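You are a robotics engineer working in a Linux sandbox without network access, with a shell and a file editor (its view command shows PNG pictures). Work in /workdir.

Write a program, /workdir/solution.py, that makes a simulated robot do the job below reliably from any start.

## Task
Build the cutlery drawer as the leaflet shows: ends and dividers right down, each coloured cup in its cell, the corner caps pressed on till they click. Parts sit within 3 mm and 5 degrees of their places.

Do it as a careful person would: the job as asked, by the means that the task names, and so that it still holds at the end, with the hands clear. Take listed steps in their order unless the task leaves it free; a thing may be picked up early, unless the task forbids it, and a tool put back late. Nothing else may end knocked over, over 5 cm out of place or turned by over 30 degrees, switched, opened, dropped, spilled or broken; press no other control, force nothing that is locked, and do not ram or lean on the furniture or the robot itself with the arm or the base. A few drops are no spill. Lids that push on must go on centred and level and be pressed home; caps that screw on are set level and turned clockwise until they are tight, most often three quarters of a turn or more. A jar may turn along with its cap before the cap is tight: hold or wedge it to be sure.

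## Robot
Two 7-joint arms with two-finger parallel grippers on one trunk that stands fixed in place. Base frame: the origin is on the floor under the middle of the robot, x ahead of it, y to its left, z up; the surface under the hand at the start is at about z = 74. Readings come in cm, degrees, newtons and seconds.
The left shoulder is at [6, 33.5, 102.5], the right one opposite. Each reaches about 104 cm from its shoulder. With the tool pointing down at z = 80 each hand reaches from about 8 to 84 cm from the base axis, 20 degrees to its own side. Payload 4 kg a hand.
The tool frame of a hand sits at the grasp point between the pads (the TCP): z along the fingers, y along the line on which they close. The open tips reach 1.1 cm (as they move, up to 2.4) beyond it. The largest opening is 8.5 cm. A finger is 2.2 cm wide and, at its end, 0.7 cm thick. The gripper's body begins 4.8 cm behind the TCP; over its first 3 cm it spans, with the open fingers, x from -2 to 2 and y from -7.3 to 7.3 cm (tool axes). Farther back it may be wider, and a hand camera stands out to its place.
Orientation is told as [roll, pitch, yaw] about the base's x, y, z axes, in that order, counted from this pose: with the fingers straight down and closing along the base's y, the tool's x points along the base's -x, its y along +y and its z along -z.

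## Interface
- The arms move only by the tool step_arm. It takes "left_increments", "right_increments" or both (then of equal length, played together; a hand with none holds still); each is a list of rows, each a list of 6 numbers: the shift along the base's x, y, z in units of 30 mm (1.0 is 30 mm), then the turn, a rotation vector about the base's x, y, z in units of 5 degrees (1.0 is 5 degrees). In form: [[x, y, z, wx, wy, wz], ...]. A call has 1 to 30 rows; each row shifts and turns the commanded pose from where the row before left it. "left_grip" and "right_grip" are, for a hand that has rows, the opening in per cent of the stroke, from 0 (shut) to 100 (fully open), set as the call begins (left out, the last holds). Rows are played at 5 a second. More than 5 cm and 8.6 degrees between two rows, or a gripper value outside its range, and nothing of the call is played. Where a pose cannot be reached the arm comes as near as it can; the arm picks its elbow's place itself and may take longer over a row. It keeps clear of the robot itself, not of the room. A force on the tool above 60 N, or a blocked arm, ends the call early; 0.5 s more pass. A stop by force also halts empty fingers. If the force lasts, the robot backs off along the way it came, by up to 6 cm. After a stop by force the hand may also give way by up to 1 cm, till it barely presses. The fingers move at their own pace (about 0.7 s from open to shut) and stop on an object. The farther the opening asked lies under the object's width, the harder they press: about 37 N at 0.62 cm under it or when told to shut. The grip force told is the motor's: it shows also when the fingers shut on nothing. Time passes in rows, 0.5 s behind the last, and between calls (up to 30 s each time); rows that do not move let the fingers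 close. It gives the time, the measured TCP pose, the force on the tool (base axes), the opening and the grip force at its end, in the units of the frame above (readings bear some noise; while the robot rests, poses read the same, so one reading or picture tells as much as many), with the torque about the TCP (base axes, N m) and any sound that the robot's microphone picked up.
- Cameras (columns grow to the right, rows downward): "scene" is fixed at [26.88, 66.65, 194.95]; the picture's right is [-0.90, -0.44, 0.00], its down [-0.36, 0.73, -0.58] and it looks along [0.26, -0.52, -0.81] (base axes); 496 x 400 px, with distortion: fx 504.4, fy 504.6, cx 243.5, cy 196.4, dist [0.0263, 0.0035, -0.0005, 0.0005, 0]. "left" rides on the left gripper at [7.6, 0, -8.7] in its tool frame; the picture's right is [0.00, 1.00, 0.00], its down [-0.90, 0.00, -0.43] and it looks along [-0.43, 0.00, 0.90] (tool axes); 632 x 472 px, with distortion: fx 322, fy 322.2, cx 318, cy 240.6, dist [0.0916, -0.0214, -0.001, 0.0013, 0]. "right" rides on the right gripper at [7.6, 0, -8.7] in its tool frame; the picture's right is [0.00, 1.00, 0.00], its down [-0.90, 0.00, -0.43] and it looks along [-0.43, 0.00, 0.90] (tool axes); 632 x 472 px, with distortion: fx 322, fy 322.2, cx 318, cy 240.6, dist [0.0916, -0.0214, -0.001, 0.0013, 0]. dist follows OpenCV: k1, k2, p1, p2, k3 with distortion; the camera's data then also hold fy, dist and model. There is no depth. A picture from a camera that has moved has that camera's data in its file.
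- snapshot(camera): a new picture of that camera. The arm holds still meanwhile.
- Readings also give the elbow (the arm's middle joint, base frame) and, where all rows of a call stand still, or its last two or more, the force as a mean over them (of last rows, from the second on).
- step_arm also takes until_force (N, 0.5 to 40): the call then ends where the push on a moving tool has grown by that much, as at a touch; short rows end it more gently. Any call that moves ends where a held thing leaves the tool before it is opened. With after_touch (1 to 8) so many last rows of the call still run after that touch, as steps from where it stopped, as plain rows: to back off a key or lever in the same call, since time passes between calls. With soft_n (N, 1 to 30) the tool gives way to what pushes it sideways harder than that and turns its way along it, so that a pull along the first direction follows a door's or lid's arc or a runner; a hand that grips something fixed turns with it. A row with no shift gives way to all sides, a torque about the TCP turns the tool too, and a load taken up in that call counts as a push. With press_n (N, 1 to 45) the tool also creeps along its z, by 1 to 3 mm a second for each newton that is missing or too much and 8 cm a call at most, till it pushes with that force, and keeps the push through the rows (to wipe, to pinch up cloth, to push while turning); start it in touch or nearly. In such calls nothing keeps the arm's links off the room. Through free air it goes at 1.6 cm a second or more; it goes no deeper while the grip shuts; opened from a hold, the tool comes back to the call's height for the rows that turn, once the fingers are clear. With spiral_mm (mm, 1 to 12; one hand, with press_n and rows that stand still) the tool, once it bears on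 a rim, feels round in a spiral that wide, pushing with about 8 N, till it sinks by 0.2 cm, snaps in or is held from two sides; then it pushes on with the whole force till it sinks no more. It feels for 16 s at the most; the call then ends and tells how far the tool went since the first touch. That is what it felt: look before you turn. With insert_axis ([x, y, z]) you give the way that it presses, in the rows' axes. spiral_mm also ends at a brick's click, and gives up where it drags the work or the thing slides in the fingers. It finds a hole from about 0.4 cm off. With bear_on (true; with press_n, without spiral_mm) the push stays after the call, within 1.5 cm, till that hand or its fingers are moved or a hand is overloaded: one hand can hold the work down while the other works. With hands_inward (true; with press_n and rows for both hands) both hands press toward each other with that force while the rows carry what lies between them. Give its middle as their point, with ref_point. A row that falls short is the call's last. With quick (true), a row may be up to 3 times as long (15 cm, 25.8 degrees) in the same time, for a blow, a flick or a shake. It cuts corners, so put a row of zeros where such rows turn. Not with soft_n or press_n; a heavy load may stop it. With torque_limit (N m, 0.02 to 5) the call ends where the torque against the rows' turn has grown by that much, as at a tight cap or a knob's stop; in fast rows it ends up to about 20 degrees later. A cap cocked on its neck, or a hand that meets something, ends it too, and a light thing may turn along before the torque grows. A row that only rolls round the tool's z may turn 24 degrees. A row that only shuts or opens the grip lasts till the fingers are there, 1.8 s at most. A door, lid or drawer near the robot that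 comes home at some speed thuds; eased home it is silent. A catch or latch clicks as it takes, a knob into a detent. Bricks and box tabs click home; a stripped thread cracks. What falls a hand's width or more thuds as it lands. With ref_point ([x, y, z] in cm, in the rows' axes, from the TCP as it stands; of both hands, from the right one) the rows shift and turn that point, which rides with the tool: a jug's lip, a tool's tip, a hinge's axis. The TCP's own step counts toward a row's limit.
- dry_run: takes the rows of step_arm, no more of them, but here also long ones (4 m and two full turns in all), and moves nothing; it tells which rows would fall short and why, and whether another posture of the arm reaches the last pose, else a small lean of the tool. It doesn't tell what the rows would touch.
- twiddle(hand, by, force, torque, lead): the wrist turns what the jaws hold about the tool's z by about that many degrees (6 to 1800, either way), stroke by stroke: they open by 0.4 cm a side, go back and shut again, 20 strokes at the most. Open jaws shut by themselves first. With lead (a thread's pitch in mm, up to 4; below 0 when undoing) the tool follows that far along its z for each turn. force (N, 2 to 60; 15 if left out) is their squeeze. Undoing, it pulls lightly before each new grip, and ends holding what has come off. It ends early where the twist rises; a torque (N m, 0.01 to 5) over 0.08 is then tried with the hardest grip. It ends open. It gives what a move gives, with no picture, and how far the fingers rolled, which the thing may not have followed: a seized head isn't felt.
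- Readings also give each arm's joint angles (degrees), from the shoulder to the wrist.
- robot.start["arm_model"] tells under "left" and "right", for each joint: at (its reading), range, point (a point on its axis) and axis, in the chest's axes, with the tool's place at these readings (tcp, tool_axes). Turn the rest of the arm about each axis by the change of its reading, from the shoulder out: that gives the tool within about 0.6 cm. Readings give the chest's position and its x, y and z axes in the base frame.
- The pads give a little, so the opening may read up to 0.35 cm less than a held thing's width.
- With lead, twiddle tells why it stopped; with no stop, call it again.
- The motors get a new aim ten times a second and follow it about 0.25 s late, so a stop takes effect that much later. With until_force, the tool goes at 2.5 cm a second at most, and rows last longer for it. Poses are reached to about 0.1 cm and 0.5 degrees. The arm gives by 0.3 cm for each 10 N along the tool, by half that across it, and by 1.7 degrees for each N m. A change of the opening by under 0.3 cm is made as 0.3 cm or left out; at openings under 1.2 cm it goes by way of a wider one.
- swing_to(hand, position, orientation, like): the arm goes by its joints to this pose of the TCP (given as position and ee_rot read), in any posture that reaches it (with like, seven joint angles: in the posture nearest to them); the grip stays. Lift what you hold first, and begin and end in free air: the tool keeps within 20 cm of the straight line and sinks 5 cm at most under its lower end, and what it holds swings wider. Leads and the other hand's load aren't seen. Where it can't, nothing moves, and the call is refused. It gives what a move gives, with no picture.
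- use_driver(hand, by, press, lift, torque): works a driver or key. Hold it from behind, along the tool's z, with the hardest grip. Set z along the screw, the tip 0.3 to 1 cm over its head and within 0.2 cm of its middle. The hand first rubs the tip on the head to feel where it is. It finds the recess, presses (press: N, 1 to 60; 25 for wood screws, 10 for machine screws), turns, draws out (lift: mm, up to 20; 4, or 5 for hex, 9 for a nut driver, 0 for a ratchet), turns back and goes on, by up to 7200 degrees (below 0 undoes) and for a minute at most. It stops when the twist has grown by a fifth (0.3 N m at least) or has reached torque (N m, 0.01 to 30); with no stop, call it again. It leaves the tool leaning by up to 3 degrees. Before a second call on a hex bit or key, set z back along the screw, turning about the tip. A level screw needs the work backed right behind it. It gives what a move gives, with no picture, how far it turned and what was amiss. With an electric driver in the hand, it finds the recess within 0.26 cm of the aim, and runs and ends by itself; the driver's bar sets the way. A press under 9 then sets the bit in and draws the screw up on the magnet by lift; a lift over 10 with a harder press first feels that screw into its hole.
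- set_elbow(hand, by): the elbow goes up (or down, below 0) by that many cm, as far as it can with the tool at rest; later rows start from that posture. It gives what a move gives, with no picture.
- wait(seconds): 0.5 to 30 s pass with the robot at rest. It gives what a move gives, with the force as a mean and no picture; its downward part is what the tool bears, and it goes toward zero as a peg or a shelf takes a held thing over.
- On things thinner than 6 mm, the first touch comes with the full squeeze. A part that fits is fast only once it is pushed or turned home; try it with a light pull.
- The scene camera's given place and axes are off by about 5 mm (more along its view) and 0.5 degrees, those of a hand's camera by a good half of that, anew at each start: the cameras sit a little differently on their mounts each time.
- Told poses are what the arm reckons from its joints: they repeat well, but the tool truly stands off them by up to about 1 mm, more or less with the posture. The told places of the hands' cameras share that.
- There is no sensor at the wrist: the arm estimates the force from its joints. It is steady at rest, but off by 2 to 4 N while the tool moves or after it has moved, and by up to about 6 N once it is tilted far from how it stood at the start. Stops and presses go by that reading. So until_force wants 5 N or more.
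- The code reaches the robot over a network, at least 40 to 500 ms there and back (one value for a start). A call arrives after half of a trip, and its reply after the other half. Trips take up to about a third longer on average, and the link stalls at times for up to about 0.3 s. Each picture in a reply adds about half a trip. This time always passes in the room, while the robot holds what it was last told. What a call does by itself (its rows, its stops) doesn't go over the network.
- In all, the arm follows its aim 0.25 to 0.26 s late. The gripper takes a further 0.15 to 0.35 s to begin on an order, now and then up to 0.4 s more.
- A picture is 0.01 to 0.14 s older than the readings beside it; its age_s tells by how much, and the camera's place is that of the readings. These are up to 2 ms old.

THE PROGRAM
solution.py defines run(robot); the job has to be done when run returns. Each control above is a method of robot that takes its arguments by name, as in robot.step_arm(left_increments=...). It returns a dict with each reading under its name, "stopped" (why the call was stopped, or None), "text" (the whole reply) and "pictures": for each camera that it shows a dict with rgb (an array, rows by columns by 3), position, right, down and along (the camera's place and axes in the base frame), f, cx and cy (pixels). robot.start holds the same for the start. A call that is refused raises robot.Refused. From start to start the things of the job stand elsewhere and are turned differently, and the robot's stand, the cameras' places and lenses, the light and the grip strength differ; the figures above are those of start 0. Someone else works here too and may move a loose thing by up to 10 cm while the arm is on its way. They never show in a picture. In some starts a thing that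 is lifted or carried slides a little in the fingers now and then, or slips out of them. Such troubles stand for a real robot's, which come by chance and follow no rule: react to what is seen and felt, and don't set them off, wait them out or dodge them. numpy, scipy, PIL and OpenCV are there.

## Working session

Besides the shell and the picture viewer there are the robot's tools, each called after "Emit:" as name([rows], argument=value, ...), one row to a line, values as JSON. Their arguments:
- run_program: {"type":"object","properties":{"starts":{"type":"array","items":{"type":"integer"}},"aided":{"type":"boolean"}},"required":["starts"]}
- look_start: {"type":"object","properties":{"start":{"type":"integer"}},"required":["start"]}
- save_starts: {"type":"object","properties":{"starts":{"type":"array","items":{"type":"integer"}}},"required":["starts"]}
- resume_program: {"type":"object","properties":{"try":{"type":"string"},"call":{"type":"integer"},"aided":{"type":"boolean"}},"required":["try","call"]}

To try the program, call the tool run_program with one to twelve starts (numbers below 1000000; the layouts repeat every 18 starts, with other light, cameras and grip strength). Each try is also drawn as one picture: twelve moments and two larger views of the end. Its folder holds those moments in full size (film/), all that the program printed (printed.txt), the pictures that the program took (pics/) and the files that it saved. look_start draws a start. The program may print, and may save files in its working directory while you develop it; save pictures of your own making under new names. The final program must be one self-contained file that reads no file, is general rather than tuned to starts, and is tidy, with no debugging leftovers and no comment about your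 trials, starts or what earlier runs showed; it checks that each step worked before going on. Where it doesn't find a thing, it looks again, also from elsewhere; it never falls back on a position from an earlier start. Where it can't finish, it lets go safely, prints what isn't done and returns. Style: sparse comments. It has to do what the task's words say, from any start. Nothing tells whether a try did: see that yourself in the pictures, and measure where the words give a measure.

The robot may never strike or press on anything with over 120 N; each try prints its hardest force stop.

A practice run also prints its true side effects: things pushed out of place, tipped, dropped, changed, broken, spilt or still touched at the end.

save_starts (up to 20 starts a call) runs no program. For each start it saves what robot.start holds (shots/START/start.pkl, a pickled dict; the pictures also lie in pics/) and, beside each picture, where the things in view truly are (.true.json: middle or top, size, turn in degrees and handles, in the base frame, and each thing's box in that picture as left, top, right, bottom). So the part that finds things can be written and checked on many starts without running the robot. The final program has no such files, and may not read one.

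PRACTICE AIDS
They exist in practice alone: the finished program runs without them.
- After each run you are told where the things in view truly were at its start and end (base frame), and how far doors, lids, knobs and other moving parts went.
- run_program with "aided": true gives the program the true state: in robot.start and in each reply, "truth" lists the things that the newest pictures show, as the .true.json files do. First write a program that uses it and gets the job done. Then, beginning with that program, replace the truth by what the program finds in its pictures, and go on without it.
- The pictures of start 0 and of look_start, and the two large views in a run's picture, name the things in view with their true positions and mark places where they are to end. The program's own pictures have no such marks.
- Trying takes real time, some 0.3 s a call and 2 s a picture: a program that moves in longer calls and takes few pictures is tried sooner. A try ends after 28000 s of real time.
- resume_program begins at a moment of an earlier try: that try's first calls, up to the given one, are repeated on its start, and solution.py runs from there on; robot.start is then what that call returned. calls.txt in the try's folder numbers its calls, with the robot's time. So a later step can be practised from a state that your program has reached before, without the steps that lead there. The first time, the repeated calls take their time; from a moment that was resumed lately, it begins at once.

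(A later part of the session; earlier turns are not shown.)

```bash
cd /workdir/dev; cat src/d_find.py
```

```text
# ---------------------------------------------------------------- finding things

# log(R/G), log(B/G) and log brightness against the table's: the range of each
PAINTS = {"shell": ((-0.2, -0.1), (0.16, 0.28), (0.0, 1.0)), "leaflet": ((-0.2, -0.08), (0.14, 0.34), (0.45, 1.5)),
          "front": ((-0.32, -0.1), (-0.03, 0.14), (-1.0, 0.7)), "back": ((-0.07, 0.03), (-0.12, 0.1), (-0.6, 0.9)),
          "cross": ((0.09, 0.33), (-0.3, 0.03), (-1.5, 0.1)), "long": ((0.09, 0.33), (-0.3, 0.03), (-1.5, 0.1)),
          "cap": ((-0.24, -0.06), (0.14, 0.4), (-1.5, 0.0)), "red": ((0.38, 1.2), (-0.1, 0.3), (-1.6, 0.3)),
          "yellow": ((0.0, 0.2), (-1.6, -0.35), (-1.2, 0.5)), "teal": ((-1.4, -0.42), (0.1, 0.35), (-1.6, 0.3))}
HALF_TURN = turn(z=180)
ONE_WAY = ("shell", "front", "back", "long")
ENOUGH = {"shell": 0.42, "cap": 0.62, "long": 0.58, "cross": 0.58, "back": 0.6}
CELL = 0.4
CUPS = ("teal", "yellow", "red")


def likeness(tones, paint):
    low, high = np.array(PAINTS[paint], np.float32).T
    outside = np.maximum(np.maximum(low - tones, tones - high), 0) / np.float32([0.045, 0.06, 0.2])
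    return np.exp(-(outside ** 2).sum(-1))


def painted(view, paint, points):
    tones, inside = view.sample(view.tones, points)
    return likeness(tones - view.camera.table_tone.astype(np.float32), paint), inside


def learn_table(views):
    spots = np.stack(np.meshgrid(np.arange(42, 85, 1.5), np.arange(-50, 45, 1.5), TABLE), -1).reshape(-1, 3)
    for camera in {view.camera for view in views}:
        samples = [view.sample(view.tones, spots) for view in views if view.camera is camera]
        camera.table_tone = np.median(np.vstack([tones[inside] for tones, inside in samples]), 0)


def resting(thing, roll, support=0.0):
    """The thing rolled about its length and laid on something that high."""
    T = turn(y=roll) if thing.kind in ("back", "front") else turn(x=roll)
    low = apply(T, np.r_[thing.shape.skin, thing.shape.points])[:, 2].min()
    return shift(z=TABLE + support - low) @ T


def tumbles(thing, supports):
    """The ways in which a thing may lie after a fall."""
    rolls = {"front": (0, 90, -58, -127, 20, -20, 55, -90, 180), "cup": (0, 90, 180), "cap": (0, 90, 180)}
    return [resting(thing, roll, support) for roll in rolls.get(thing.kind, range(0, 180, 30)) for support in supports]


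def cast(views, paint, grid, known):
    """The edges and the colour that the views agree on in a level grid, less those of the known things."""
    total, weight = np.zeros(grid.shape, np.float32), np.zeros(grid.shape[:2], np.float32)
    for view in views:
        logs, inside = view.sample(view.logs, grid)
        inside = cv2.erode(inside.astype(np.float32), np.ones((3, 3)))
        total[..., :2] += edge_field(logs, 0.04) * inside[..., None]
        total[::2, ::2, 2] += painted(view, paint, grid[::2, ::2])[0] * inside[::2, ::2] * 4
        weight += inside
    field = cv2.GaussianBlur(total / (np.maximum(weight, 1.5) + 0.5)[..., None], (0, 0), 1.1)[::2, ::2].copy()
    for thing in known:
        hollow = thing.kind in ("shell", "front", "long stand", "short stand")
        for box in thing.shape.boxes if hollow else [np.c_[thing.shape.lo, thing.shape.hi]]:
            corners = apply(thing.T, list(itertools.product(*box))) - grid[0, 0]
            if corners[:, 2].max() > -0.3 + hollow * 0.6 and corners[:, 2].min() < 0:
                footprint = np.round(corners[:, :2] / CELL).astype(np.int32)
                cv2.fillConvexPoly(field, cv2.convexHull(footprint), (0, 0, 0))
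    return field


def from_above(thing, rest):
    """The level edges, their directions and the coloured spots that show from above."""
    shape, eye = thing.shape, apply(inv(rest), Z * 1000)
    level = (np.abs(shape.dirs @ rest[2, :3]) < 0.3) & ((shape.normals @ rest[2, :3]).max(1) > 0.4) & (shape.weights > 0.35)
    level &= ~shape.hides(shape.points, eye, -0.03)
    spots = DABS[thing.kind][~shape.hides(DABS[thing.kind], eye, -0.03)]
    spots = spots[~SOLIDS[thing.kind].hides(spots + rest[2, :3] * 0.05, eye, 0.01)]
    return apply(rest, shape.points[level]), shape.dirs[level] @ rest[:3, :3].T, apply(rest, spots)


def proposals(views, thing, rests, known, area, count):
    """The poses, level like one of the rests, whose outline and colour the views agree on best."""
    xs, ys = np.arange(*area[0], CELL / 2), np.arange(*area[1], CELL / 2)
    fields, found = {}, []
    for rest in rests:
        points, dirs, spots = from_above(thing, rest)
        centre = apply(rest, thing.shape.middle) * (1, 1, 0)
        radius = np.linalg.norm((np.r_[points, spots] - centre)[:, :2], axis=1).max()
        half, top = int(radius / CELL) + 2, round(np.r_[points, spots][:, 2].max() * 4) / 4
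        best, best_yaw = np.full((len(ys[::2]), len(xs[::2])), -9.0, np.float32), np.zeros((len(ys[::2]), len(xs[::2])))
        for yaw in np.arange(0, 360 if thing.kind == "front" and tilt_of(rest) else 180, min(45, np.degrees(0.7 / radius))):
            R = rot(Z * yaw)
            twice = 2 * np.arctan2(*(dirs @ R.T)[:, 1::-1].T)
            score = np.zeros_like(best)
            for layer, at, values in ((0, points, np.cos(twice)), (1, points, np.sin(twice)), (2, spots, np.full(len(spots), 0.4))):
                levels = top - np.round((top - at[:, 2]) / 1.5) * 1.5
                cells = np.round((at - centre) @ R.T / CELL + half).astype(int)[:, 1::-1]
                for level in np.unique(levels):
                    if level not in fields:
                        fields[level] = cast(views, thing.paint, np.stack(np.meshgrid(xs, ys, level), -1)[:, :, 0], known)
                    kernel = np.zeros((2 * half + 1,) * 2, np.float32)
                    np.add.at(kernel, tuple(cells[levels == level].T), values[levels == level] / len(at))
                    score += cv2.filter2D(fields[level][..., layer], -1, kernel, borderType=cv2.BORDER_CONSTANT)
            best_yaw[score > best], best = yaw, np.maximum(score, best)
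        peaks = np.argwhere(best == cv2.dilate(best, np.ones((7, 7))))
        found += [(best[i, j], standing(xs[2 * j], ys[2 * i], best_yaw[i, j], 0) @ shift(*-centre) @ rest)
                  for i, j in peaks[np.argsort(-best[tuple(peaks.T)])[:count]]]
    found.sort(key=lambda f: -f[0])
    if DEBUG: print("   peaks", thing.name, np.array([f[0] for f in found[:count]]))  # dbg
    return [T for _, T in found[:count]]


def showing(view, thing, scene):
    """The spots of a thing whose colour a view can check."""
    spots = apply(thing.T, DABS[thing.kind]) if thing.kind in DABS and not thing.riders else np.zeros((0, 3))
    return spots[view.visible(spots, scene, thing)]


def feel_around(views, thing, scene, frame, steps, cell=0.2):
    """Takes that of the steps, in the frame's axes, by which the thing meets the most edges and its colour."""
    motions = np.tile(np.eye(4), (len(steps), 1, 1))
    motions[:, :3, :3], motions[:, :3, 3] = Rotation.from_rotvec(steps[:, 3:], degrees=True).as_matrix(), steps[:, :3]
    motions = frame @ motions @ inv(frame)
    scene = [thing] + [t for t in scene if t is not thing]

    def spread(points):
        return points @ motions[:, :3, :3].transpose(0, 2, 1) + motions[:, None, :3, 3]

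    corners = apply(thing.T, thing.shape.corners)
    score = -0.01 * ((spread(corners) - corners) ** 2).sum(2).mean(1) / cell ** 2
    for view in views:
        points, dirs, weights = outlines(view, thing, scene)
        spots = showing(view, thing, scene)
        if len(points):
            groups = [np.flatnonzero(np.abs(dirs @ thing.T[:3, :3]).argmax(1) == axis) for axis in range(3)]
            some = np.concatenate([group[::len(group) // 45 + 1] for group in groups])
            points, dirs, weights = points[some], dirs[some], weights[some]
            along = view.project(points + 0.01 * dirs)[0] - view.project(points)[0]
            twice = 2 * np.arctan2(along[:, 1], along[:, 0])
            blur = 0.45 * cell * np.median(view.scale(points))
            field, inside = view.sample(cv2.GaussianBlur(view.edges, (0, 0), blur) * np.hypot(blur, 0.7), spread(points))
            score = score + ((field[..., 0] * np.cos(twice) + field[..., 1] * np.sin(twice)) * inside) @ weights
        if len(spots):
            score = score + 0.3 * weights.sum() * painted(view, thing.paint, spread(spots[::len(spots) // 30 + 1]))[0].mean(1)
    thing.T = motions[score.argmax()] @ thing.T


def steps_within(thing, spans):
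    """A grid of shifts and turns."""
    steps = np.repeat((0.2, np.degrees(0.26 / np.linalg.norm(thing.shape.corners[:, :2], axis=1).max())), 3)
    return np.array(list(itertools.product(*(np.arange(-int(s / d), int(s / d) + 1) * d for s, d in zip(spans, steps)))))


def grope(views, thing, scene, cells=(0.8, 0.8, 0.55, 0.4, 0.4, 0.28, 0.2)):
    """Homes in on a thing that may lie anyhow, by ever smaller steps in all six ways."""
    half = (thing.shape.hi - thing.shape.lo) / 2
    spread = np.r_[1, 1, 1, np.degrees(1 / np.sqrt((half ** 2).sum() - half ** 2))]
    random = np.random.default_rng(0)
    for cell in np.array(cells) * min(1, half.max() / 2):
        steps = random.normal(size=(500, 6)) * (random.random((500, 6)) < 0.6) * spread * cell * 1.5
        feel_around(views, thing, scene, thing.T @ pose(thing.shape.middle), steps, max(cell, 0.15))
    with thing.loosened(ANYHOW):
        fit(views, [thing], scene, (5, 4, 3, 2), steady=True)


def follow_knocks(views, things, spot):
    """Finds anew the things near a spot where something fell; those that are gone count as lost."""
    for thing in things:
        if thing.kind in EDGES and thing.seat is None and clearance(spot, [thing], 9) < 9:
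            (votes, mark), before = evidence(views, thing, things), thing.T
            if mark < 0.75 and len(views) and sum(len(outline(v, thing, things)[0]) for v in views) > len(thing.shape.points) / 2:
                grope(views, thing, things, (0.55, 0.4, 0.28, 0.2))
                better, mark_now = evidence(views, thing, things)
                if better < votes + 10:
                    thing.T = before
                thing.lost = bool(max(mark, mark_now) < 0.45)


def evidence(views, thing, scene, hue=0.25):
    """Edge points met less edge points missed, and a mark of up to one in which the colour has a share."""
    scene = [thing] + [t for t in scene if t is not thing]
    met, expected, colours = 0.0, 0.0, []
    for view in views:
        points, dirs, weights = outlines(view, thing, scene)
        if len(points):
            slack = 0.85 + 0.05 * view.scale(points)
            _, offset, strength, _ = edge_terms(view, points, dirs, slack + 1)
            met += (weights * np.clip((strength - 6) / 8, 0, 1) * (np.abs(offset) < slack)).sum()
            expected += weights.sum()
        spots = showing(view, thing, scene)
        colours += list(painted(view, thing.paint, spots)[0]) if len(spots) else []
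    return 2 * met - expected, met / (expected + 2) * (1 - hue * max(0, 1 - np.mean(colours or [1.0]) / 0.55))


def put_back(things, poses, views, errors):
    for thing, T in zip(things, poses):
        thing.T = T
    for view, error in zip(views, errors):
        view.error = error


def best_fit(views, free, scene, steady=False, wide=(3, 2, 2)):
    """Fits narrowly, lest a shadow draw the edges off, and widely; keeps the better and gives its votes."""
    poses, errors, tried = [t.T for t in free], [view.error for view in views], []
    for reaches in ((2, 2, 2), wide):
        put_back(free, poses, views, errors)
        fit(views, free, scene, reaches, steady=steady)
        tried.append((sum(evidence(views, t, scene)[0] for t in free), [t.T for t in free], [view.error for view in views]))
    votes, poses, errors = max(tried, key=lambda t: t[0])
    put_back(free, poses, views, errors)
    return votes


def track(views, thing, scene, frame=None, spans=None, also=(), steady=True):
    """Fits a thing from where it was, from the best poses nearby and from those in `also`; gives its mark."""
    if frame is None:
        size = np.abs(thing.shape.corners - thing.shape.middle).max(0)[:2]
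        frame = standing(*apply(thing.T, thing.shape.middle)[:2], yaw_of(thing.T))
        spans = (*np.clip(size / 10, 0.8, 1.6), 0, 0, 0, 0 if thing.kind == "cap" else 35 / size.max())
    starts = [(thing.T, None), (thing.T, views)] + [(thing.T, views[:1])] * (not steady) + [(T, views) for T in also]
    errors, tried = [view.error for view in views], []
    for T, searched in starts:
        put_back([thing], [T], views, errors)
        if searched:
            feel_around(searched, thing, scene, frame, steps_within(thing, spans))
        votes = best_fit(views, [thing], scene, steady, (4, 3, 2) if steady else (5, 4, 3, 2))
        tried.append((votes - (3 + 0.03 * abs(votes)) * bool(searched), thing.T, [view.error for view in views]))
    _, T, errors = max(tried, key=lambda t: t[0])
    put_back([thing], [T], views, errors)
    return evidence(views, thing, scene)[1]


def flips(thing):
    """The poses in which a thing has much the same outline, turned round and turned over."""
    centre = pose((-2.3, 0, 4.6) if thing.kind == "front" else thing.shape.middle)
    turns = (X * 90, X * -90, Y * 90, Y * -90, X * 180) if thing.kind == "cup" else (Z * 180, X * 180, Y * 180)
    return [thing.T @ centre @ turn(*vec) @ inv(centre) for vec in turns]


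def gaping(views, thing, scene):
    """From -1 to 2: whether it is dark where the thing's opening should be."""
    rim, within = (apply(thing.T, points) for points in MOUTHS[thing.kind])
    outward = (within[0] - apply(thing.T, thing.shape.middle)) @ thing.T[:3, 2] * thing.T[:3, 2]
    seeing = [v for v in views if len(v.visible(within, scene)) > 5
              and (v.eye[:3, 3] - within[0]) @ outward > 0.3 * norm(outward) * norm(v.eye[:3, 3] - within[0])]
    shades = [np.median(v.sample(v.tones, rim)[0][:, 2]) - np.percentile(v.sample(v.tones, within)[0][:, 2], 20) for v in seeing]
    if DEBUG: print("      shades", np.array(shades))  # dbg
    return np.clip(np.mean(shades or [0.15]) / 0.15 - 1, -1, 2)


def turned_over(views, thing, scene):
    """Turns a cup or cap end for end if its opening shows at the other end; tells whether it did."""
    poses = thing.T, flips(thing)[-1]
    here, there = [gaping(views, thing, scene) for thing.T in poses]
    thing.T = poses[int(there > here + 0.7)]
    return thing.T is poses[1]


def cap_rests(thing):
    """The ways in which a cap may lie where it is: upright, upside down or on its side."""
    centre = apply(thing.T, thing.shape.middle)
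    support = max(0.0, centre[2] - TABLE - 0.85)
    rests = [resting(thing, roll, support * (support > 0.45)) for roll in (0, 180, 90)]
    rests += [turn(z=yaw) @ rests[2] for yaw in range(30, 360, 30)]
    return [shift(*(centre - apply(T, thing.shape.middle))[:2]) @ T for T in rests]


def bedded(thing):
    """The pose flat on the table that a thing is very near to, if any."""
    R, centre = thing.T[:3, :3], apply(thing.T, thing.shape.middle)
    axis = np.abs(R[2]).argmax()
    level = rot(np.degrees(np.cross(R[:, axis] * np.sign(R[2, axis]), Z)))
    T = pose(centre, level @ R) @ shift(*-thing.shape.middle)
    height = apply(T, thing.shape.skin)[:, 2].min() - TABLE
    return raised(T, -height) if abs(R[2, axis]) > 0.997 and -0.7 < height < 0.35 else None


def find(views, thing, rests, known, area, count=6, fallen=False):
    """Puts the thing where the views show it best; gives its mark, or zero if that is not good enough."""
    tried, enough = [(0.0, 0.0, thing.T)], ENOUGH.get(thing.kind, 0.5)

    def judge(favour=0.0):
        points = apply(thing.T, thing.shape.skin)
        room = min(clearance(points, known, 1), points[:, 2].min() - TABLE)
        mark = evidence(views, thing, known, 1.0)[1] * (-0.25 - 0.2 * fallen < room < 0.6)
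        favour += 0.15 * gaping(views, thing, known) if fallen and thing.kind in MOUTHS else 0
        tried.append((mark * (1 + favour), mark, thing.T))
        if DEBUG: print("     ", apply(thing.T, thing.shape.middle), np.round([yaw_of(thing.T), tilt_of(thing.T), mark, room, tried[-1][0]], 2))  # dbg
        return mark

    def seeing():
        return sorted(views, key=lambda v: -len(outline(v, thing, known)[0]))[:6]

    starts = proposals(views, thing, rests, known, area, count)
    if fallen and thing.T is not None and thing.T[2, 3] < TABLE + 1.2:
        starts.insert(0, thing.T)
    for thing.T in starts:
        if fallen:
            grope(seeing(), thing, known)
        else:
            track(seeing(), thing, known, also=flips(thing)[:1] * (thing.kind in ONE_WAY))
        if judge() > (0.85 if fallen else enough + 0.1):
            break
    _, mark, thing.T = max(tried, key=lambda t: t[0])
    if fallen and mark:
        best_views = seeing()
        del tried[1:]
        for thing.T in cap_rests(thing) if thing.kind == "cap" else [thing.T] + flips(thing):
            if thing.kind == "cap":
                with thing.loosened((1, 1, 0.1, 0.05, 0.05, 20)):
                    track(best_views, thing, known, pose(apply(thing.T, thing.shape.middle)), (0.4, 0.4, 0, 0, 0, 15))
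            else:
                grope(best_views, thing, known, (0.55, 0.4, 0.28, 0.2))
            if judge() > 0.4 and thing.kind != "cap" and (flat := bedded(thing)) is not None:
                thing.T = flat
                best_fit(best_views, [thing], known, True)
                judge(0.1)
        _, mark, thing.T = max(tried, key=lambda t: t[0])
    thing.score = mark  # dbg
    thing.lost = bool(mark < enough)
    return mark * (not thing.lost)


def find_stand(views, stand, dividers, known):
    """A stand has its two slots under its dividers."""
    poses = [standing(*apply(d.T, Y * side)[:2], yaw_of(d.T)) for d in dividers for side in (2.25, -2.25)]
    votes = [evidence(views, stand, known)[0] + 200 * sum(norm(T[:3, 3] - stand.T[:3, 3]) < 1.5 for T in poses) for stand.T in poses]
    stand.T = poses[int(np.argmax(votes))]


def find_leaflet(views, leaflet, shell):
    """Lays the sheet's outline round the white that leans behind the shell."""
    whites = []
    for view in views:
        white = likeness(view.tones - view.camera.table_tone.astype(np.float32), "leaflet")
        white = (cv2.morphologyEx(white, cv2.MORPH_CLOSE, np.ones((5, 5))) - 0.4) * (view.clear > 0.9)
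        hull = cv2.convexHull(view.project(apply(shell.T, shell.shape.corners))[0].astype(np.int32))
        whites.append(cv2.resize(cv2.fillConvexPoly(white, hull, 0), None, fx=0.5, fy=0.5, interpolation=cv2.INTER_AREA))
    corners = leaflet.shape.corners[[0, 4, 5, 1, 0]]
    border = np.vstack([np.linspace(a, b, 20) for a, b in zip(corners, corners[1:])])

    def cost(p):
        leaflet.T, total = standing(*p[:3]) @ turn(x=-p[3]), (p[3] - 25) ** 2 + (p[2] + 90) ** 2
        for view, white in zip(views, whites):
            local = apply(inv(view.eye), apply(leaflet.T, border))
            local[:, 2] = np.maximum(local[:, 2], np.abs(local[:, :2]).max(1) / 1.5)
            polygon = np.round(view.pixels(local) * 8).astype(np.int32)
            total -= (cv2.fillPoly(np.zeros(white.shape, np.uint8), [polygon], 255, cv2.LINE_AA, 4) * white).sum() / 255
        return total

    best = np.r_[shell.T[:2, 3] + (18, 0), -90, 25]
    for size in (1, 0.5, 0.25):
        simplex = np.r_[[best], best + np.diag([4, 5, 6, 6]) * size]
        best = minimize(cost, best, method="Nelder-Mead", options=dict(initial_simplex=simplex, xatol=0.05, fatol=2)).x
    cost(best)
    with leaflet.loosened((1, 1, 0.2, 3, 0.2, 3), leaflet.T[:3, :3]):
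        fit(views, [leaflet], [shell], (5, 4, 3, 2), steady=True)


def read_plan(views, leaflet, scene):
    """The cups' colours in the leaflet's view from above, from its top cell down."""
    cells = [apply(leaflet.T, dabs((14.6, 15.3, 0, 0, z - 0.4, z + 0.4))) for z in (6.2, 4.55, 2.9)]
    seeing = [v for v in views if all(len(v.visible(cell, scene, leaflet)) == len(cell) for cell in cells)]
    if not seeing:
        return None
    hues = [np.mean([v.sample(v.tones, cell)[0].mean(0) - v.camera.table_tone for v in seeing], 0)[:2] for cell in cells]
    return min(itertools.permutations(CUPS),
               key=lambda order: sum(norm(hue - np.mean(PAINTS[paint][:2], 1)) for hue, paint in zip(hues, order)))
```

```bash
cd /workdir/dev; cat src/e_arms.py
```

```text
# ---------------------------------------------------------------- the arms

SHOULDER = {"left": np.array([6.0, 33.5, 102.5]), "right": np.array([6.0, -33.5, 102.5])}
SIDE = {"left": 1, "right": -1}
UPPER_ARM, FOREARM, WRIST, STRETCH, STOOP, OPEN = 42.08, 31.43, 30.95, 72.6, 9.0, 8.5
PARKING, ELBOW_UP = np.array([31, 70, 100]), [-54, 21, 0, 89, 0, 70, 0]
HAND_BALLS = np.array([(0, 3, -1, 3), (0, -3, -1, 3), (0, 3, -6, 4), (0, -3, -6, 4), (0, 0, -11, 5.5), (7.5, 0, -10, 4),
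                       (-5, 0, -10, 3.5), (0, 0, -18, 5.5), (6, 0, -16, 4.5), (0, 0, -25, 5.5), (0, 0, -31, 6.5)])
# extra height, a bow toward the robot, and whether the tool stands upright on the way
DETOURS = ((0, 0, 0), (0, 0, 1), (4, 0, 0), (0, 10, 0), (4, 8, 1), (9, 0, 0), (5, 10, 0), (9, 0, 1), (15, 0, 0), (11, 12, 1),
           (5, 22, 0), (5, 22, 1), (21, 8, 0), (17, 20, 1))


class Trouble(Exception):
    pass


def tool_pose(p, twist=0.0, swing=(0, 0, 0)):
    return pose(p, rot(swing) @ rot(Z * twist) @ DOWN)


def twist_and_swing(T):
    axis = np.array([T[1, 2], -T[0, 2], 0.0])
    swing = axis / max(norm(axis), 1e-9) * np.degrees(np.arccos(np.clip(-T[2, 2], -1, 1)))
    return yaw_of(rot(-swing) @ T[:3, :3] @ DOWN), swing


def viewing(target, heading, elevation, distance, roll=0.0, pan=0.0):
    """The tool pose whose camera has the target just clear of the fingers."""
    R = rot(Z * heading) @ rot(Y * (elevation - 64.5)) @ DOWN @ MOUNT[:3, :3] @ rot(Z * roll)
    return pose(np.asarray(target) + distance * (0.17 * R[:, 1] - R[:, 2]), R @ rot(Y * pan)) @ inv(MOUNT)


def posture(hand, T):
    """With the elbow up: the shoulder-wrist distance, the wrist's bend, its roll from the stop, and the elbow."""
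    span = T[..., :3, 3] - WRIST * T[..., :3, 2] - SHOULDER[hand]
    length = np.linalg.norm(span, axis=-1, keepdims=True)
    along = np.clip((UPPER_ARM ** 2 - FOREARM ** 2 + length ** 2) / (2 * length), 0, UPPER_ARM - 0.1)
    elbow = span * along / length + unit(Z - span * span[..., 2:] / length ** 2) * np.sqrt(UPPER_ARM ** 2 - along ** 2)
    x, y, z = np.einsum("...i,...ij->j...", unit(elbow - span), T[..., :3, :3])
    return length[..., 0], np.degrees(np.arctan2(np.hypot(x, y), -z)), np.degrees(np.arctan2(y, x)) % 360, SHOULDER[hand] + elbow


def reach_limits(height):
    """How near and how far the wrist may be at that height over the shoulder; nearer, the upper arm tips over."""
    return STOOP + np.sqrt(np.maximum(FOREARM ** 2 - (UPPER_ARM - 1 - height) ** 2, 0)), np.sqrt(np.maximum(STRETCH ** 2 - height ** 2, 0))


def strain(hand, T):
    """How awkward poses are for an arm; infinite where they are out of reach."""
    length, bend, roll, _ = posture(hand, T)
    span = T[..., :3, 3] - WRIST * T[..., :3, 2] - SHOULDER[hand]
    cramp = reach_limits(span[..., 2])[0] - np.linalg.norm(span[..., :2], axis=-1)
    spare = 180 - abs(roll - 180)
    excesses = ((length - 68) / 3, (35 - bend) / 12, (70 - spare) / 35, (cramp + 2) / 4)
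    cost = sum(np.maximum(0, excess) ** 2 for excess in excesses)
    return np.where((26 < length) & (length < STRETCH) & (cramp < 6) & (10 < bend) & (bend < 112) & (spare > 16), cost, np.inf)


def within_reach(hand, T):
    span = T[:3, 3] - WRIST * T[:3, 2] - SHOULDER[hand]
    near, far = reach_limits(span[2])
    return shift(*unit(span[:2]) * (np.clip(norm(span[:2]), near, far - 0.01) - norm(span[:2]))) @ T


def balls(hand, T, elbow=None):
    """An arm as spheres: x, y, z and radius."""
    elbow = posture(hand, T)[3] if elbow is None else elbow
    links = np.r_[np.linspace(T[:3, 3] - WRIST * T[:3, 2], elbow, 5)[1:], np.linspace(elbow, SHOULDER[hand], 5)[1:]]
    return np.r_[np.c_[apply(T, HAND_BALLS[:, :3]), HAND_BALLS[:, 3]], np.c_[links, np.full(len(links), 6.0)]]


def ball_gap(A, B):
    return (np.linalg.norm(A[:, None, :3] - B[:, :3], axis=2) - A[:, 3:] - B[:, 3]).min()


def clearance(points, things, most=3.0):
    """The least distance of the points from the things, if under `most`."""
    for thing in things:
        shape, corners = thing.shape, apply(thing.T, thing.shape.corners)
        near = points[points[:, 2] < corners[:, 2].max() + most]
        near = apply(inv(thing.T), near[((near > corners.min(0) - most) & (near < corners.max(0) + most)).all(1)])
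        near = near[((near > shape.lo - most) & (near < shape.hi + most)).all(1)]
        if len(near):
            most = min(most, shape.distance(near).min())
        if most <= 0:
            break
    return most


def cells(points):
    """Where points lie on a map of the table, a centimetre to the cell."""
    return tuple(np.clip(np.round(points[..., axis] + 100).astype(int), 0, 229) for axis in (0, 1))


def terrain(things):
    heights = np.full((230, 230), TABLE, np.float32)
    for thing in things:
        points = apply(thing.T, thing.shape.skin)
        np.maximum.at(heights, cells(points), points[:, 2])
    return heights


def arched(heights):
    """The lowest arch over the heights."""
    steps = np.arange(len(heights))
    piers = [0]
    while piers[-1] < steps[-1]:
        at = piers[-1]
        piers.append(at + 1 + np.argmax((heights[at + 1:] - heights[at]) / (steps[at + 1:] - at)))
    return np.interp(steps, piers, heights[piers])


def between(A, B, step, angle=8.0):
    change = gap(A, B)
    count = int(max(norm(change[:3]) / step, norm(change[3:]) / angle)) + 1
    return [moved(A, change * (i + 1) / count) for i in range(count)]


def rows_of(poses):
    return [(gap(A, B) / (3, 3, 3, 5, 5, 5)).tolist() for A, B in zip(poses, poses[1:])]


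class Arm:
    """One arm, its camera and what it holds. Every move starts from the measured pose."""

    def __init__(self, robot, hand, things):
        self.robot, self.hand, self.things = robot, hand, things
        self.camera, self.mate, self.last_view, self.heard = Camera(), None, None, ""
        self.load, self.grasp, self.hold, self.squeezed = None, None, None, OPEN
        self.read(robot.start)

    def read(self, reply):
        hand = self.hand
        turned = Rotation.from_euler("xyz", reply[hand + "_ee_rot"], degrees=True).as_matrix()
        self.put(pose(reply[hand + "_position"], turned @ DOWN))
        self.width = reply[hand + "_width"]
        self.force = np.array(reply[hand + "_contact_force"])
        self.joints = np.array(reply[hand + "_joint angles"])
        self.roll = 180 - SIDE[hand] * self.joints[6]
        self.elbow = np.array(reply[hand + "_elbow"])
        self.heard += str(reply.get("heard", ""))
        self.clock = reply["clock"]  # dbg

    def put(self, T):
        self.T = T
        if self.load:
            self.load.T = T @ inv(self.hold)

    @contextlib.contextmanager
    def supposed_at(self, T):
        before = self.T
        self.put(T)
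        try:
            yield
        finally:
            self.put(before)

    def slack(self):
        """How far the load may have shifted and turned in the fingers."""
        if self.load.kind == "cap":
            return self.load.loosened((0.05, 0.05, 0.3, 1.0, 1.0, 0.1))
        return self.load.loosened((0.3, 0.08, 0.3, 0.6, 2.2, 0.6), self.T[:3, :3])

    def take(self, thing, grasp):
        self.load, self.grasp, self.hold = thing, grasp, grasp.T

    def drop(self):
        """Notes that the load has gone from the fingers."""
        thing, self.load = self.load, None
        thing.lost = True
        dbg("    dropped at", thing.T[:3, 3])  # dbg
        raise Trouble(f"the {thing.name} slipped out")

    def play(self, poses, width=None, **options):
        """Runs through the poses; tells whether something stopped the arm."""
        rows = rows_of([self.T] + poses)
        if width is not None:
            options[self.hand + "_grip"] = float(np.clip(width / OPEN * 100, 0, 100))
        for first in range(0, len(rows), 30):
            try:
                reply = self.robot.step_arm(**{self.hand + "_increments": rows[first:first + 30]}, **options)
            except self.robot.Refused as refusal:
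                raise Trouble(f"a move was refused: {refusal}") from None
            self.read(reply)
            self.mate.read(reply)
            if reply["stopped"] or "heard" in reply: dbg("   ", self.hand, reply["clock"], str(reply["stopped"]).replace("the force on the tool changed by as much as was asked; the commanded pose now lies on the row's line, as far along as the tool got", "force")[:170], reply.get("heard", ""), self.force, self.width)  # dbg
            for arm in (self, self.mate):
                if arm.load and (arm.width < arm.squeezed - 0.3 or arm is self and "left the tool" in str(reply["stopped"])):
                    arm.drop()
            if reply["stopped"]:
                return True
            if norm(gap(self.T, poses[min(first + 30, len(rows)) - 1])[:3]) > 3:
                dbg("    short", [l for l in reply["text"].split("\n") if "row" in l], reply[self.hand + "_joint angles"])  # dbg
                return True
        return False

    def line(self, goal, step=2.0, rest=1, **options):
        return self.play(between(self.T, goal, step) + [goal] * rest, **options)

    def grip(self, width):
        self.play([self.T] * 2, width)
        self.squeezed = self.width

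    def look(self):
        picture = self.robot.snapshot(camera=self.hand)["pictures"][self.hand]
        view = View(picture, self.camera, self.width)
        view.blockers = [(hand_shape(round(self.mate.width, 1)), self.mate.T, 0.3)]
        if self.last_view and norm(gap(self.last_view.tool, view.tool)) < 0.3:
            view.error = self.last_view.error
        self.last_view = view
        self.put(view.tool)
        dump(self)  # dbg
        return view

    def imagine(self, T):
        view = copy.copy(self.last_view)
        view.tool, view.error, view.width = T, np.zeros(6), self.width if self.load else OPEN
        view.blockers = [(hand_shape(round(self.mate.width, 1)), self.mate.T, 0.3)]
        return view

    def obstacles(self):
        return [t for t in self.things if t is not self.load and not t.lost]

    def apart(self, poses):
        """How near the arm and its load come to the other arm."""
        mate = balls(self.mate.hand, self.mate.T, self.mate.elbow)
        load = apply(inv(self.hold), self.load.shape.skin[::20]) if self.load else np.zeros((1, 3))
        return min(ball_gap(np.r_[balls(self.hand, T), np.c_[apply(T, load), np.zeros(len(load))]], mate) for T in poses)

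    def skin(self, width):
        """Points on the hand and its load, in the tool's axes."""
        hand = hand_shape(round(width, 1)).skin
        return np.r_[hand, apply(inv(self.hold), self.load.shape.skin[::2])] if self.load else hand

    def room(self, poses, width):
        """How near the hand and its load come to the things and the table."""
        skin = self.skin(width)
        points = np.vstack([apply(T, skin) for T in poses])
        return min(clearance(points, self.obstacles()), points[:, 2].min() - TABLE)

    def can_follow(self, poses):
        some = poses[::-1][::len(poses) // 30 + 1][::-1]
        try:
            return "short" not in self.robot.dry_run(**{self.hand + "_increments": rows_of([self.T] + some)})["text"]
        except self.robot.Refused:
            return False

    def route(self, goal, width):
        """Up, across and down, a load as low as is safe, with the wrist turning the way its stop allows."""
        (twist, swing), (last_twist, last_swing) = twist_and_swing(self.T), twist_and_swing(goal)
        spin = last_twist - twist
        spin += 360 * round((posture(self.hand, goal)[2] - self.roll - spin) / 360)
        start, end, skin = self.T[:3, 3], goal[:3, 3], self.skin(width)
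        near_things = min(self.room([self.T], width), self.room([goal], width), 1.3) - 0.3
        near_mate = min(self.apart([self.T, goal]) - 0.3, 3)
        floor = cv2.dilate(terrain(self.obstacles()), cv2.getStructuringElement(cv2.MORPH_ELLIPSE, (7, 7)))
        floor = floor + 1.8 if self.load else np.maximum(floor + 2.5, TABLE + 9)
        pace, twirl = (2.2, 4.4) if self.load else (4.4, 8.0)
        for lift, inward, upright in DETOURS:
            turning = abs(spin) + (norm(swing) + norm(last_swing) if upright else norm(last_swing - swing))
            count = int(max((norm(end - start) + 2 * inward) / pace, turning / twirl)) + 2
            across = [within_reach(self.hand, tool_pose(start + (end - start) * s - X * inward * np.sin(np.pi * s), twist + spin * s,
                                                        (swing + (last_swing - swing) * s) * (1 - upright * np.sin(np.pi * s))))
                      for s in np.linspace(0, 1, count + 1)]
            lifts = arched(np.array([max(lift, (floor[cells(p)] - p[:, 2]).max()) for p in (apply(T, skin) for T in across)]))
            across = [within_reach(self.hand, raised(T, height)) for T, height in zip(across, lifts)]
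            up, down = between(self.T, across[0], min(pace, 3)), between(across[-1], goal, min(pace, 3))
            across = [T for A, B in zip(across, across[1:]) for T in between(A, B, 4.8, 8.5)]
            path = up + up[-1:] * int(lifts[0] > 0.5) + across + across[-1:] * int(lifts[-1] > 0.5) + down
            if self.apart(path) > near_mate and self.room(path, width) > near_things:
                if self.can_follow(path):
                    return path
                dbg("    cannot follow", self.hand, lift, inward, upright)  # dbg
        return None

    def follow(self, path, width=None):
        """Goes along a route; tells whether the hand got there."""
        stopped = self.play(path + path[-1:], width)
        if stopped and not self.load:
            self.line(self.T @ shift(z=-2))
        miss = gap(self.T, path[-1])
        if norm(self.elbow - posture(self.hand, self.T)[3]) > 18 or self.joints[1] < 5: dbg("    elbow off", self.hand, self.clock, self.elbow, posture(self.hand, self.T)[3], self.joints, self.T[:3, 3])  # dbg
        if norm(miss[:3]) > 1.0 or norm(miss[3:]) > 3: dbg("    travel miss", self.hand, miss, self.roll, posture(self.hand, path[-1])[:3])  # dbg
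        return not stopped and norm(miss[:3]) < 1.0 and norm(miss[3:]) < 3

    def visit(self, goal):
        """Tries once to get the open hand to a pose."""
        path = strain(self.hand, goal) < np.inf and self.apart([goal]) > 3 and self.room([goal], OPEN) > 2 and self.route(goal, OPEN)
        return bool(path) and self.follow(path, OPEN)

    def travel(self, goal, width=None):
        for _ in range(4):
            if not self.mate.load and self.apart([goal]) < 4:
                self.mate.park()
            path = self.route(goal, max(self.width, width or 0))
            if path and self.follow(path, width):
                return
            if not path and not self.mate.load and not self.mate.parked():
                self.mate.park()
            elif not path and self.load:
                break
            elif not path and self.parked():
                self.unwind()
            elif not path:
                self.park()
        raise Trouble(f"the {self.hand} hand has no free way")

    def parked(self):
        return norm(self.T[:3, 3] - PARKING * (1, SIDE[self.hand], 1)) < 2

    def park(self):
        """Takes an empty hand out of the way."""
        for _ in range(3):
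            if not self.parked() and not self.load:
                goal = tool_pose(PARKING * (1, SIDE[self.hand], 1), 45 * SIDE[self.hand] + np.clip(self.roll, 70, 290))
                back = between(self.T, self.T @ shift(z=-6), 3)
                path = self.route(goal, self.width) or self.apart(back) > min(1, self.apart([self.T]) - 0.3) and back
                if path:
                    self.follow(path)
        if self.parked() and not self.load and (self.joints[1] < 0 or norm(self.elbow - posture(self.hand, self.T)[3]) > 17):
            self.unwind()

    def unwind(self):
        """Swings a parked arm into the posture that the plans count on."""
        with contextlib.suppress(self.robot.Refused):
            self.read(self.robot.swing_to(hand=self.hand, position=(PARKING * (1.0, SIDE[self.hand], 1)).tolist(),
                                          orientation=[0, 0, -135 * SIDE[self.hand]], like=ELBOW_UP))
        dbg("    unwound", self.hand, self.joints)  # dbg
```

```bash
cd /workdir/dev; cat src/f_plan.py
```

```text
# ---------------------------------------------------------------- planning

# an edge to grip: a point on it, the way out, the line on which the fingers close, and what is tried there
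Edge = collections.namedtuple("Edge", "point out closing width depths alongs leans")
Grasp = collections.namedtuple("Grasp", "cost T width depth seats")
Move = collections.namedtuple("Move", "cost arm grasp start end goal onward", defaults=[None] * 6)
SPREAD, NEAR = (0, 6.4, -6.4), (0, 3.2, -3.2)


def plate_edges(normal, thickness, height, alongs):
    return ([Edge(Z * height, Z, normal, thickness, (3.4,), alongs, 45), Edge(Z * 0, -Z, normal, thickness, (3.4,), SPREAD, 18)]
            + [Edge((out * thickness + Z * height) / 2, out, Z, height, (thickness - 0.07,), SPREAD, 18) for out in (normal, -normal)])


# the first edge of each part is the one by which it is set in
EDGES = {"back": plate_edges(X, 1.2, 6.7, SPREAD), "cross": plate_edges(Y, 0.6, 5.5, SPREAD),
         "long": plate_edges(Y, 0.6, 5.5, (0, 2, -3, -6.4, 8.7, -10)),
         "front": [Edge((-2.3, 0, 9.2), Z, X, 1.6, (2.25,), NEAR, 45), Edge((-1.25, 0, 0), -Z, X, 3.7, (3.0,), NEAR, 18),
                   Edge((0.6, 0, 3.35), X, Z, 6.7, (1.6,), NEAR, 18), Edge((-6.1, 0, 5.0), -X, Z, 0.8, (2.0,), (0,), 18)],
         "cup": [Edge(Z * 6.6, Z, Y, 5.6, (1.8,), (0,), 45)], "cap": [Edge(Z * 1.3, Z, Y, 2.1, (1.1, 0.75), (0,), 36)]}
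# parts that can be gripped from all round: the width, and how far the fingertips go past the middle
ROUND = {"cup": (5.5, (0.6,)), "cap": (2.1, (0.7, 0.38, 0.0))}
CAP_ROLLS = (0, 9, -9, 18, -18, 27, -27)
CUP_DROP, LET_GO, SLACKS = 2.2, 0.9, (2.2, 1.5, 0.8)
REGRIP, HANDOVER = 3.0, 9.0
AIR = np.array([pose(spot, R) for R in Rotation.random(700, 0).as_matrix() for spot in itertools.product((44, 54), (-12, 0, 12), (90, 99))])


def alike(thing, T):
    """The poses in which a thing looks the same."""
    count = {"cross": 2, "cup": 4, "cap": 36}.get(thing.kind, 1)
    return [T @ turn(z=360 * i / count) for i in range(count)]


@functools.lru_cache(None)
def grasps(kind):
    """Tool poses in a part's axes, leaning about the line on which the fingers close."""
    found = []
    for rank, e in enumerate(EDGES[kind]):
        frame = pose(e.point, np.stack([np.cross(e.closing, e.out), e.closing, e.out], 1))
        twists = (0,) if kind in ROUND else (0, 180)
        for twist, along, depth, lean in itertools.product(twists, e.alongs, e.depths, range(-e.leans, e.leans + 1, 9)):
            slope = np.radians(lean)
            tip = shift(along - 0.5 * depth * np.tan(slope), 0, 1.1 * abs(np.sin(slope)) - depth)
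            T = frame @ tip @ pose(R=rot(Y * lean) @ rot(Z * twist) @ DOWN) @ shift(z=-tip_reach(e.width))
            cost = (lean / (12 if rank else 25)) ** 2 + 0.4 * abs(along) + e.depths[0] - depth
            found.append(Grasp(cost, T, e.width, depth, rank == 0))
    if kind in ROUND:
        shape, (width, pasts) = SHAPES[kind], ROUND[kind]
        for angle, past in itertools.product(range(0, 360, 15), pasts):
            T = pose(shape.middle, rot(Y * angle) @ DOWN) @ shift(z=past - tip_reach(width))
            found.append(Grasp(1 + 2 * (pasts[0] - past), T, width, shape.hi.max() / 2 + past + 1, False))
    return found


def release_poses(thing, seat):
    """Where the fingers may let a part go for it to end on its seat, with a cost for each."""
    if thing.kind == "cap":
        return [((roll / 9) ** 2, raised(T, 0.1 + 0.017 * abs(roll)) @ turn(x=roll)) for T in alike(thing, seat) for roll in CAP_ROLLS]
    return [(0, raised(T, CUP_DROP * (thing.kind == "cup"))) for T in alike(thing, seat)]


def backed_off(tool, distance):
    """The tool drawn back off a thing: as nearly upward as its fingers allow."""
    return pose(unit(Z - tool[:3, 1] * tool[2, 1]) * distance) @ tool


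def effort(arm, tools, mishaps=()):
    """The cost of working at these poses, more where it has gone wrong before."""
    cost = (strain(arm.hand, tools) + strain(arm.hand, raised(tools, 8))) / 2 + 4 * tools[..., 2, 1] ** 2
    for T in mishaps:
        cost = cost + 3 * np.exp(-(((tools - T)[..., :3, :] / (0.6, 0.6, 0.6, 3)) ** 2).sum((-1, -2)))
    return cost


def above_table(tools, width):
    boxes = hand_shape(round(width, 1)).boxes
    up = tools[..., 2, :3]
    return tools[..., 2, 3] - TABLE + (up @ boxes.mean(2).T - np.abs(up) @ np.ptp(boxes, axis=2).T / 2).min(-1)


def fits_in(tool, widths, obstacles, margin=0.1):
    """Whether the hand has room at these openings and distances off the pose."""
    return all(clearance(apply(backed_off(tool, off), hand_shape(round(min(width, OPEN), 1)).skin), obstacles, 0.8) >= margin + off / 12
               for width, off in widths)


def opening(tool, grasp, obstacles):
    """The widest opening with which the fingers get round a thing, or None."""
    for width in np.minimum(np.add(grasp.width, SLACKS), OPEN):
        if fits_in(tool, ((grasp.width, 0), (width, 0), (width, 3)), obstacles) and above_table(tool, width) > 0:
            return width
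    return None


def blind(tool, obstacles):
    """Whether something hides the place of a grip from the hand's camera as it comes near."""
    spot, eye = apply(tool, [Z * 1.2]), apply(backed_off(tool, 3), MOUNT[:3, 3])
    return any(t.shape.hides(apply(inv(t.T), spot), apply(inv(t.T), eye), 0.0)[0] for t in obstacles)


def can_let_go(tool, grasp, obstacles):
    return fits_in(tool, ((grasp.width + LET_GO, 0.25), (grasp.width, 0), (grasp.width + LET_GO, 3)), obstacles)


def free_places(thing, table, obstacles):
    """Poses on the known part of the table that a part may be put down in, with a cost for each."""
    spots = np.argwhere(table[::4, ::4]) * 4.0 - 100
    room = cv2.distanceTransform((terrain(obstacles) < TABLE + 0.2).astype(np.uint8), cv2.DIST_L2, 3)
    places = []
    lying = round(tilt_of(thing.T) / 90) * 90
    for roll in {0, 90 * bool(lying), lying} if thing.kind in ROUND else {0}:
        yaws = range(0, 360, 20) if roll == 90 or thing.kind not in ROUND else (0, 30, 60)[:3 if thing.kind == "cup" else 1]
        for spot, rest in itertools.product(spots, [turn(z=yaw) @ resting(thing, roll) for yaw in yaws]):
            T = shift(*spot) @ rest
            under = cells(apply(T, thing.shape.skin[::7]))
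            free = room[under].min()
            if free > (3.5 if thing.kind in ROUND else 2.2) and table[under].mean() > 0.9:
                places.append((max(0, 6 - free) / 2 + norm(gap(T, thing.T)[:2]) / 40, T))
    return places


class Planner:
    """Finds the first move of the cheapest chain of grips that gets a part to one of its goals."""

    def __init__(self, arms, thing):
        self.thing, self.holder = thing, next((arm for arm in arms if arm.load is thing), None)
        self.obstacles = [t for t in arms[0].things if t is not thing and not t.lost]
        self.grips = [(arm, grasp) for arm in arms for grasp in grasps(thing.kind)]
        if self.holder:
            self.takes = [(np.inf, None)] * len(self.grips) + [(0, thing.T)]
            self.grips.append((self.holder, self.holder.grasp._replace(cost=0, T=self.holder.hold)))
        else:
            self.takes = [self.easiest(*grip, [(0, T) for T in alike(thing, thing.T)], True) for grip in self.grips]
        self.fees = np.array([grasp.cost for _, grasp in self.grips])
        self.first = self.fees + [cost for cost, _ in self.takes]
        self.meetings = {}

    def costs(self, arm, grasp, poses, taking):
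        tools = poses @ grasp.T
        height = above_table(tools, grasp.width)
        clear = height > (0.02 if taking or self.thing.kind != "cap" else -0.9)
        return np.where(clear, effort(arm, tools, self.thing.mishaps) + 30 * np.maximum(0, -0.3 - height), np.inf)

    def easiest(self, arm, grasp, places, taking):
        """The cheapest of the places at which the arm can take the part that way, or let it go."""
        costs = self.costs(arm, grasp, np.array([T for _, T in places]), taking) + [cost for cost, _ in places]
        best = (np.inf, None)
        for i in np.argsort(costs):
            if costs[i] >= best[0]:
                break
            tool = places[i][1] @ grasp.T
            width = opening(tool, grasp, self.obstacles) if taking else can_let_go(tool, grasp, self.obstacles)
            cost = costs[i]
            if taking and width:
                cost += 2 * max(0, min(OPEN, grasp.width + 1.5) - width) + 3 * blind(tool, self.obstacles)
            if width and cost < best[0]:
                best = (cost, places[i][1])
        return best

    def move(self, g, cost, end, goal, onward=None):
        return Move(cost, *self.grips[g], self.takes[g][1], end, goal, onward)

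    def put_away(self, table):
        cost, T = self.easiest(*self.grips[-1], free_places(self.thing, table, self.obstacles) or [(np.inf, np.eye(4))], False)
        return self.move(-1, cost, "table", T)

    def meeting(self, give, take):
        """Where in the air one grip can pass the part to the other, and the cost."""
        (giver, old), (taker, new) = self.grips[give], self.grips[take]
        hand = Thing("hand", "pads", old.T)
        hand.shape = hand_shape(round(min(old.width + 1.5, OPEN), 1))
        skin = hand_shape(round(new.width + SLACKS[0], 1)).skin
        if clearance(np.vstack([apply(new.T @ shift(z=-off), skin) for off in (0, 4)]), [hand], 1) < 0.9:
            return np.inf, None
        costs = self.aloft(give) + self.aloft(take)
        for i in np.argsort(costs)[:20]:
            tools = AIR[i] @ old.T, AIR[i] @ new.T
            points = np.r_[apply(AIR[i], self.thing.shape.skin), apply(tools[0], hand.shape.skin), apply(tools[1], skin)]
            ours, theirs = balls(giver.hand, tools[0]), balls(taker.hand, tools[1] @ shift(z=-10))
            if (costs[i] < np.inf and min(clearance(points, self.obstacles), points[:, 2].min() - TABLE) > 2.5
                    and ball_gap(ours, theirs) > 0.5 and ball_gap(ours[7:], balls(taker.hand, tools[1])[7:]) > 4
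                    and strain(taker.hand, tools[1] @ shift(z=-10)) < np.inf):
                return HANDOVER + costs[i], AIR[i]
        return np.inf, None

    @functools.lru_cache(None)
    def aloft(self, g):
        arm, grasp = self.grips[g]
        tools = AIR @ grasp.T
        slant = 1 + tools[:, 2, 2]
        return np.where(slant < 0.8, strain(arm.hand, tools) + 3 * slant ** 2 + (AIR[:, 2, 3] - TABLE) / 25, np.inf)

    def plan(self, goals, table):
        puts = [self.easiest(arm, grasp, goals, False) if grasp.seats else (np.inf, None) for arm, grasp in self.grips]
        last = np.array([cost for cost, _ in puts])
        g = np.argmin(self.first + last)
        direct = self.move(g, self.first[g] + last[g], "seat", puts[g][1])
        places = direct.cost > 6 and self.first.min() + last.min() < np.inf and free_places(self.thing, table, self.obstacles)
        if not places:
            return direct
        poses = np.array([alike(self.thing, T)[::3 if self.thing.kind == "cap" else 1] for _, T in places])
        lay, lift = (np.array([self.costs(*grip, poses, taking) for grip in self.grips]) for taking in (False, True))
        tolls = np.array([cost for cost, _ in places]) + REGRIP + 2 * (self.thing.kind in ("cross", "long"))
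        passes = self.passes()
        for _ in range(400):
            to_go, laying, lifting = last, lay.min(2), lift.min(2)
            for _ in range(3):
                onward = lifting + (self.fees + to_go)[:, None]
                by_table = laying + onward.min(0) + tolls
                to_go = np.minimum(last, by_table.min(1))
            by_air = passes + self.fees + to_go
            g = np.argmin(self.first + np.minimum(to_go, by_air.min(1)))
            total, take = self.first[g] + min(to_go[g], by_air[g].min()), np.argmin(by_air[g])
            if total >= direct.cost:
                break
            move, sound = None, True
            if by_air[g, take] < to_go[g]:
                if (g, take) not in self.meetings:
                    passes[g, take], self.meetings[g, take] = self.meeting(g, take)
                    continue
                move, g = self.move(g, total, "air", self.meetings[g, take], self.grips[take][1]), take
            for _ in range(3):
                if sound and to_go[g] < last[g]:
                    s = np.argmin(by_table[g])
                    h = np.argmin(onward[:, s])
                    a, b = np.argmin(lay[g, s]), np.argmin(lift[h, s])
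                    move = move or self.move(g, total, "table", poses[s, a])
                    if not can_let_go(poses[s, a] @ self.grips[g][1].T, self.grips[g][1], self.obstacles):
                        lay[g, s, a], sound = np.inf, False
                    if not opening(poses[s, b] @ self.grips[h][1].T, self.grips[h][1], self.obstacles):
                        lift[h, s, b], sound = np.inf, False
                    tolls[s] += not sound
                    g = h
            if sound and move:
                return move
        return direct

    def passes(self):
        """The least that passing the part from each grip to each other one may cost."""
        passes = np.full((len(self.grips),) * 2, np.inf)
        for give, take in itertools.product(np.flatnonzero(self.first < np.inf), range(len(self.grips) - bool(self.holder))):
            (giver, old), (taker, new) = self.grips[give], self.grips[take]
            if self.thing.kind not in ROUND and giver is not taker and new.seats and not old.seats and norm(gap(old.T, new.T)[:3]) > 5:
                passes[give, take] = HANDOVER + (self.aloft(give) + self.aloft(take)).min()
        return passes
```

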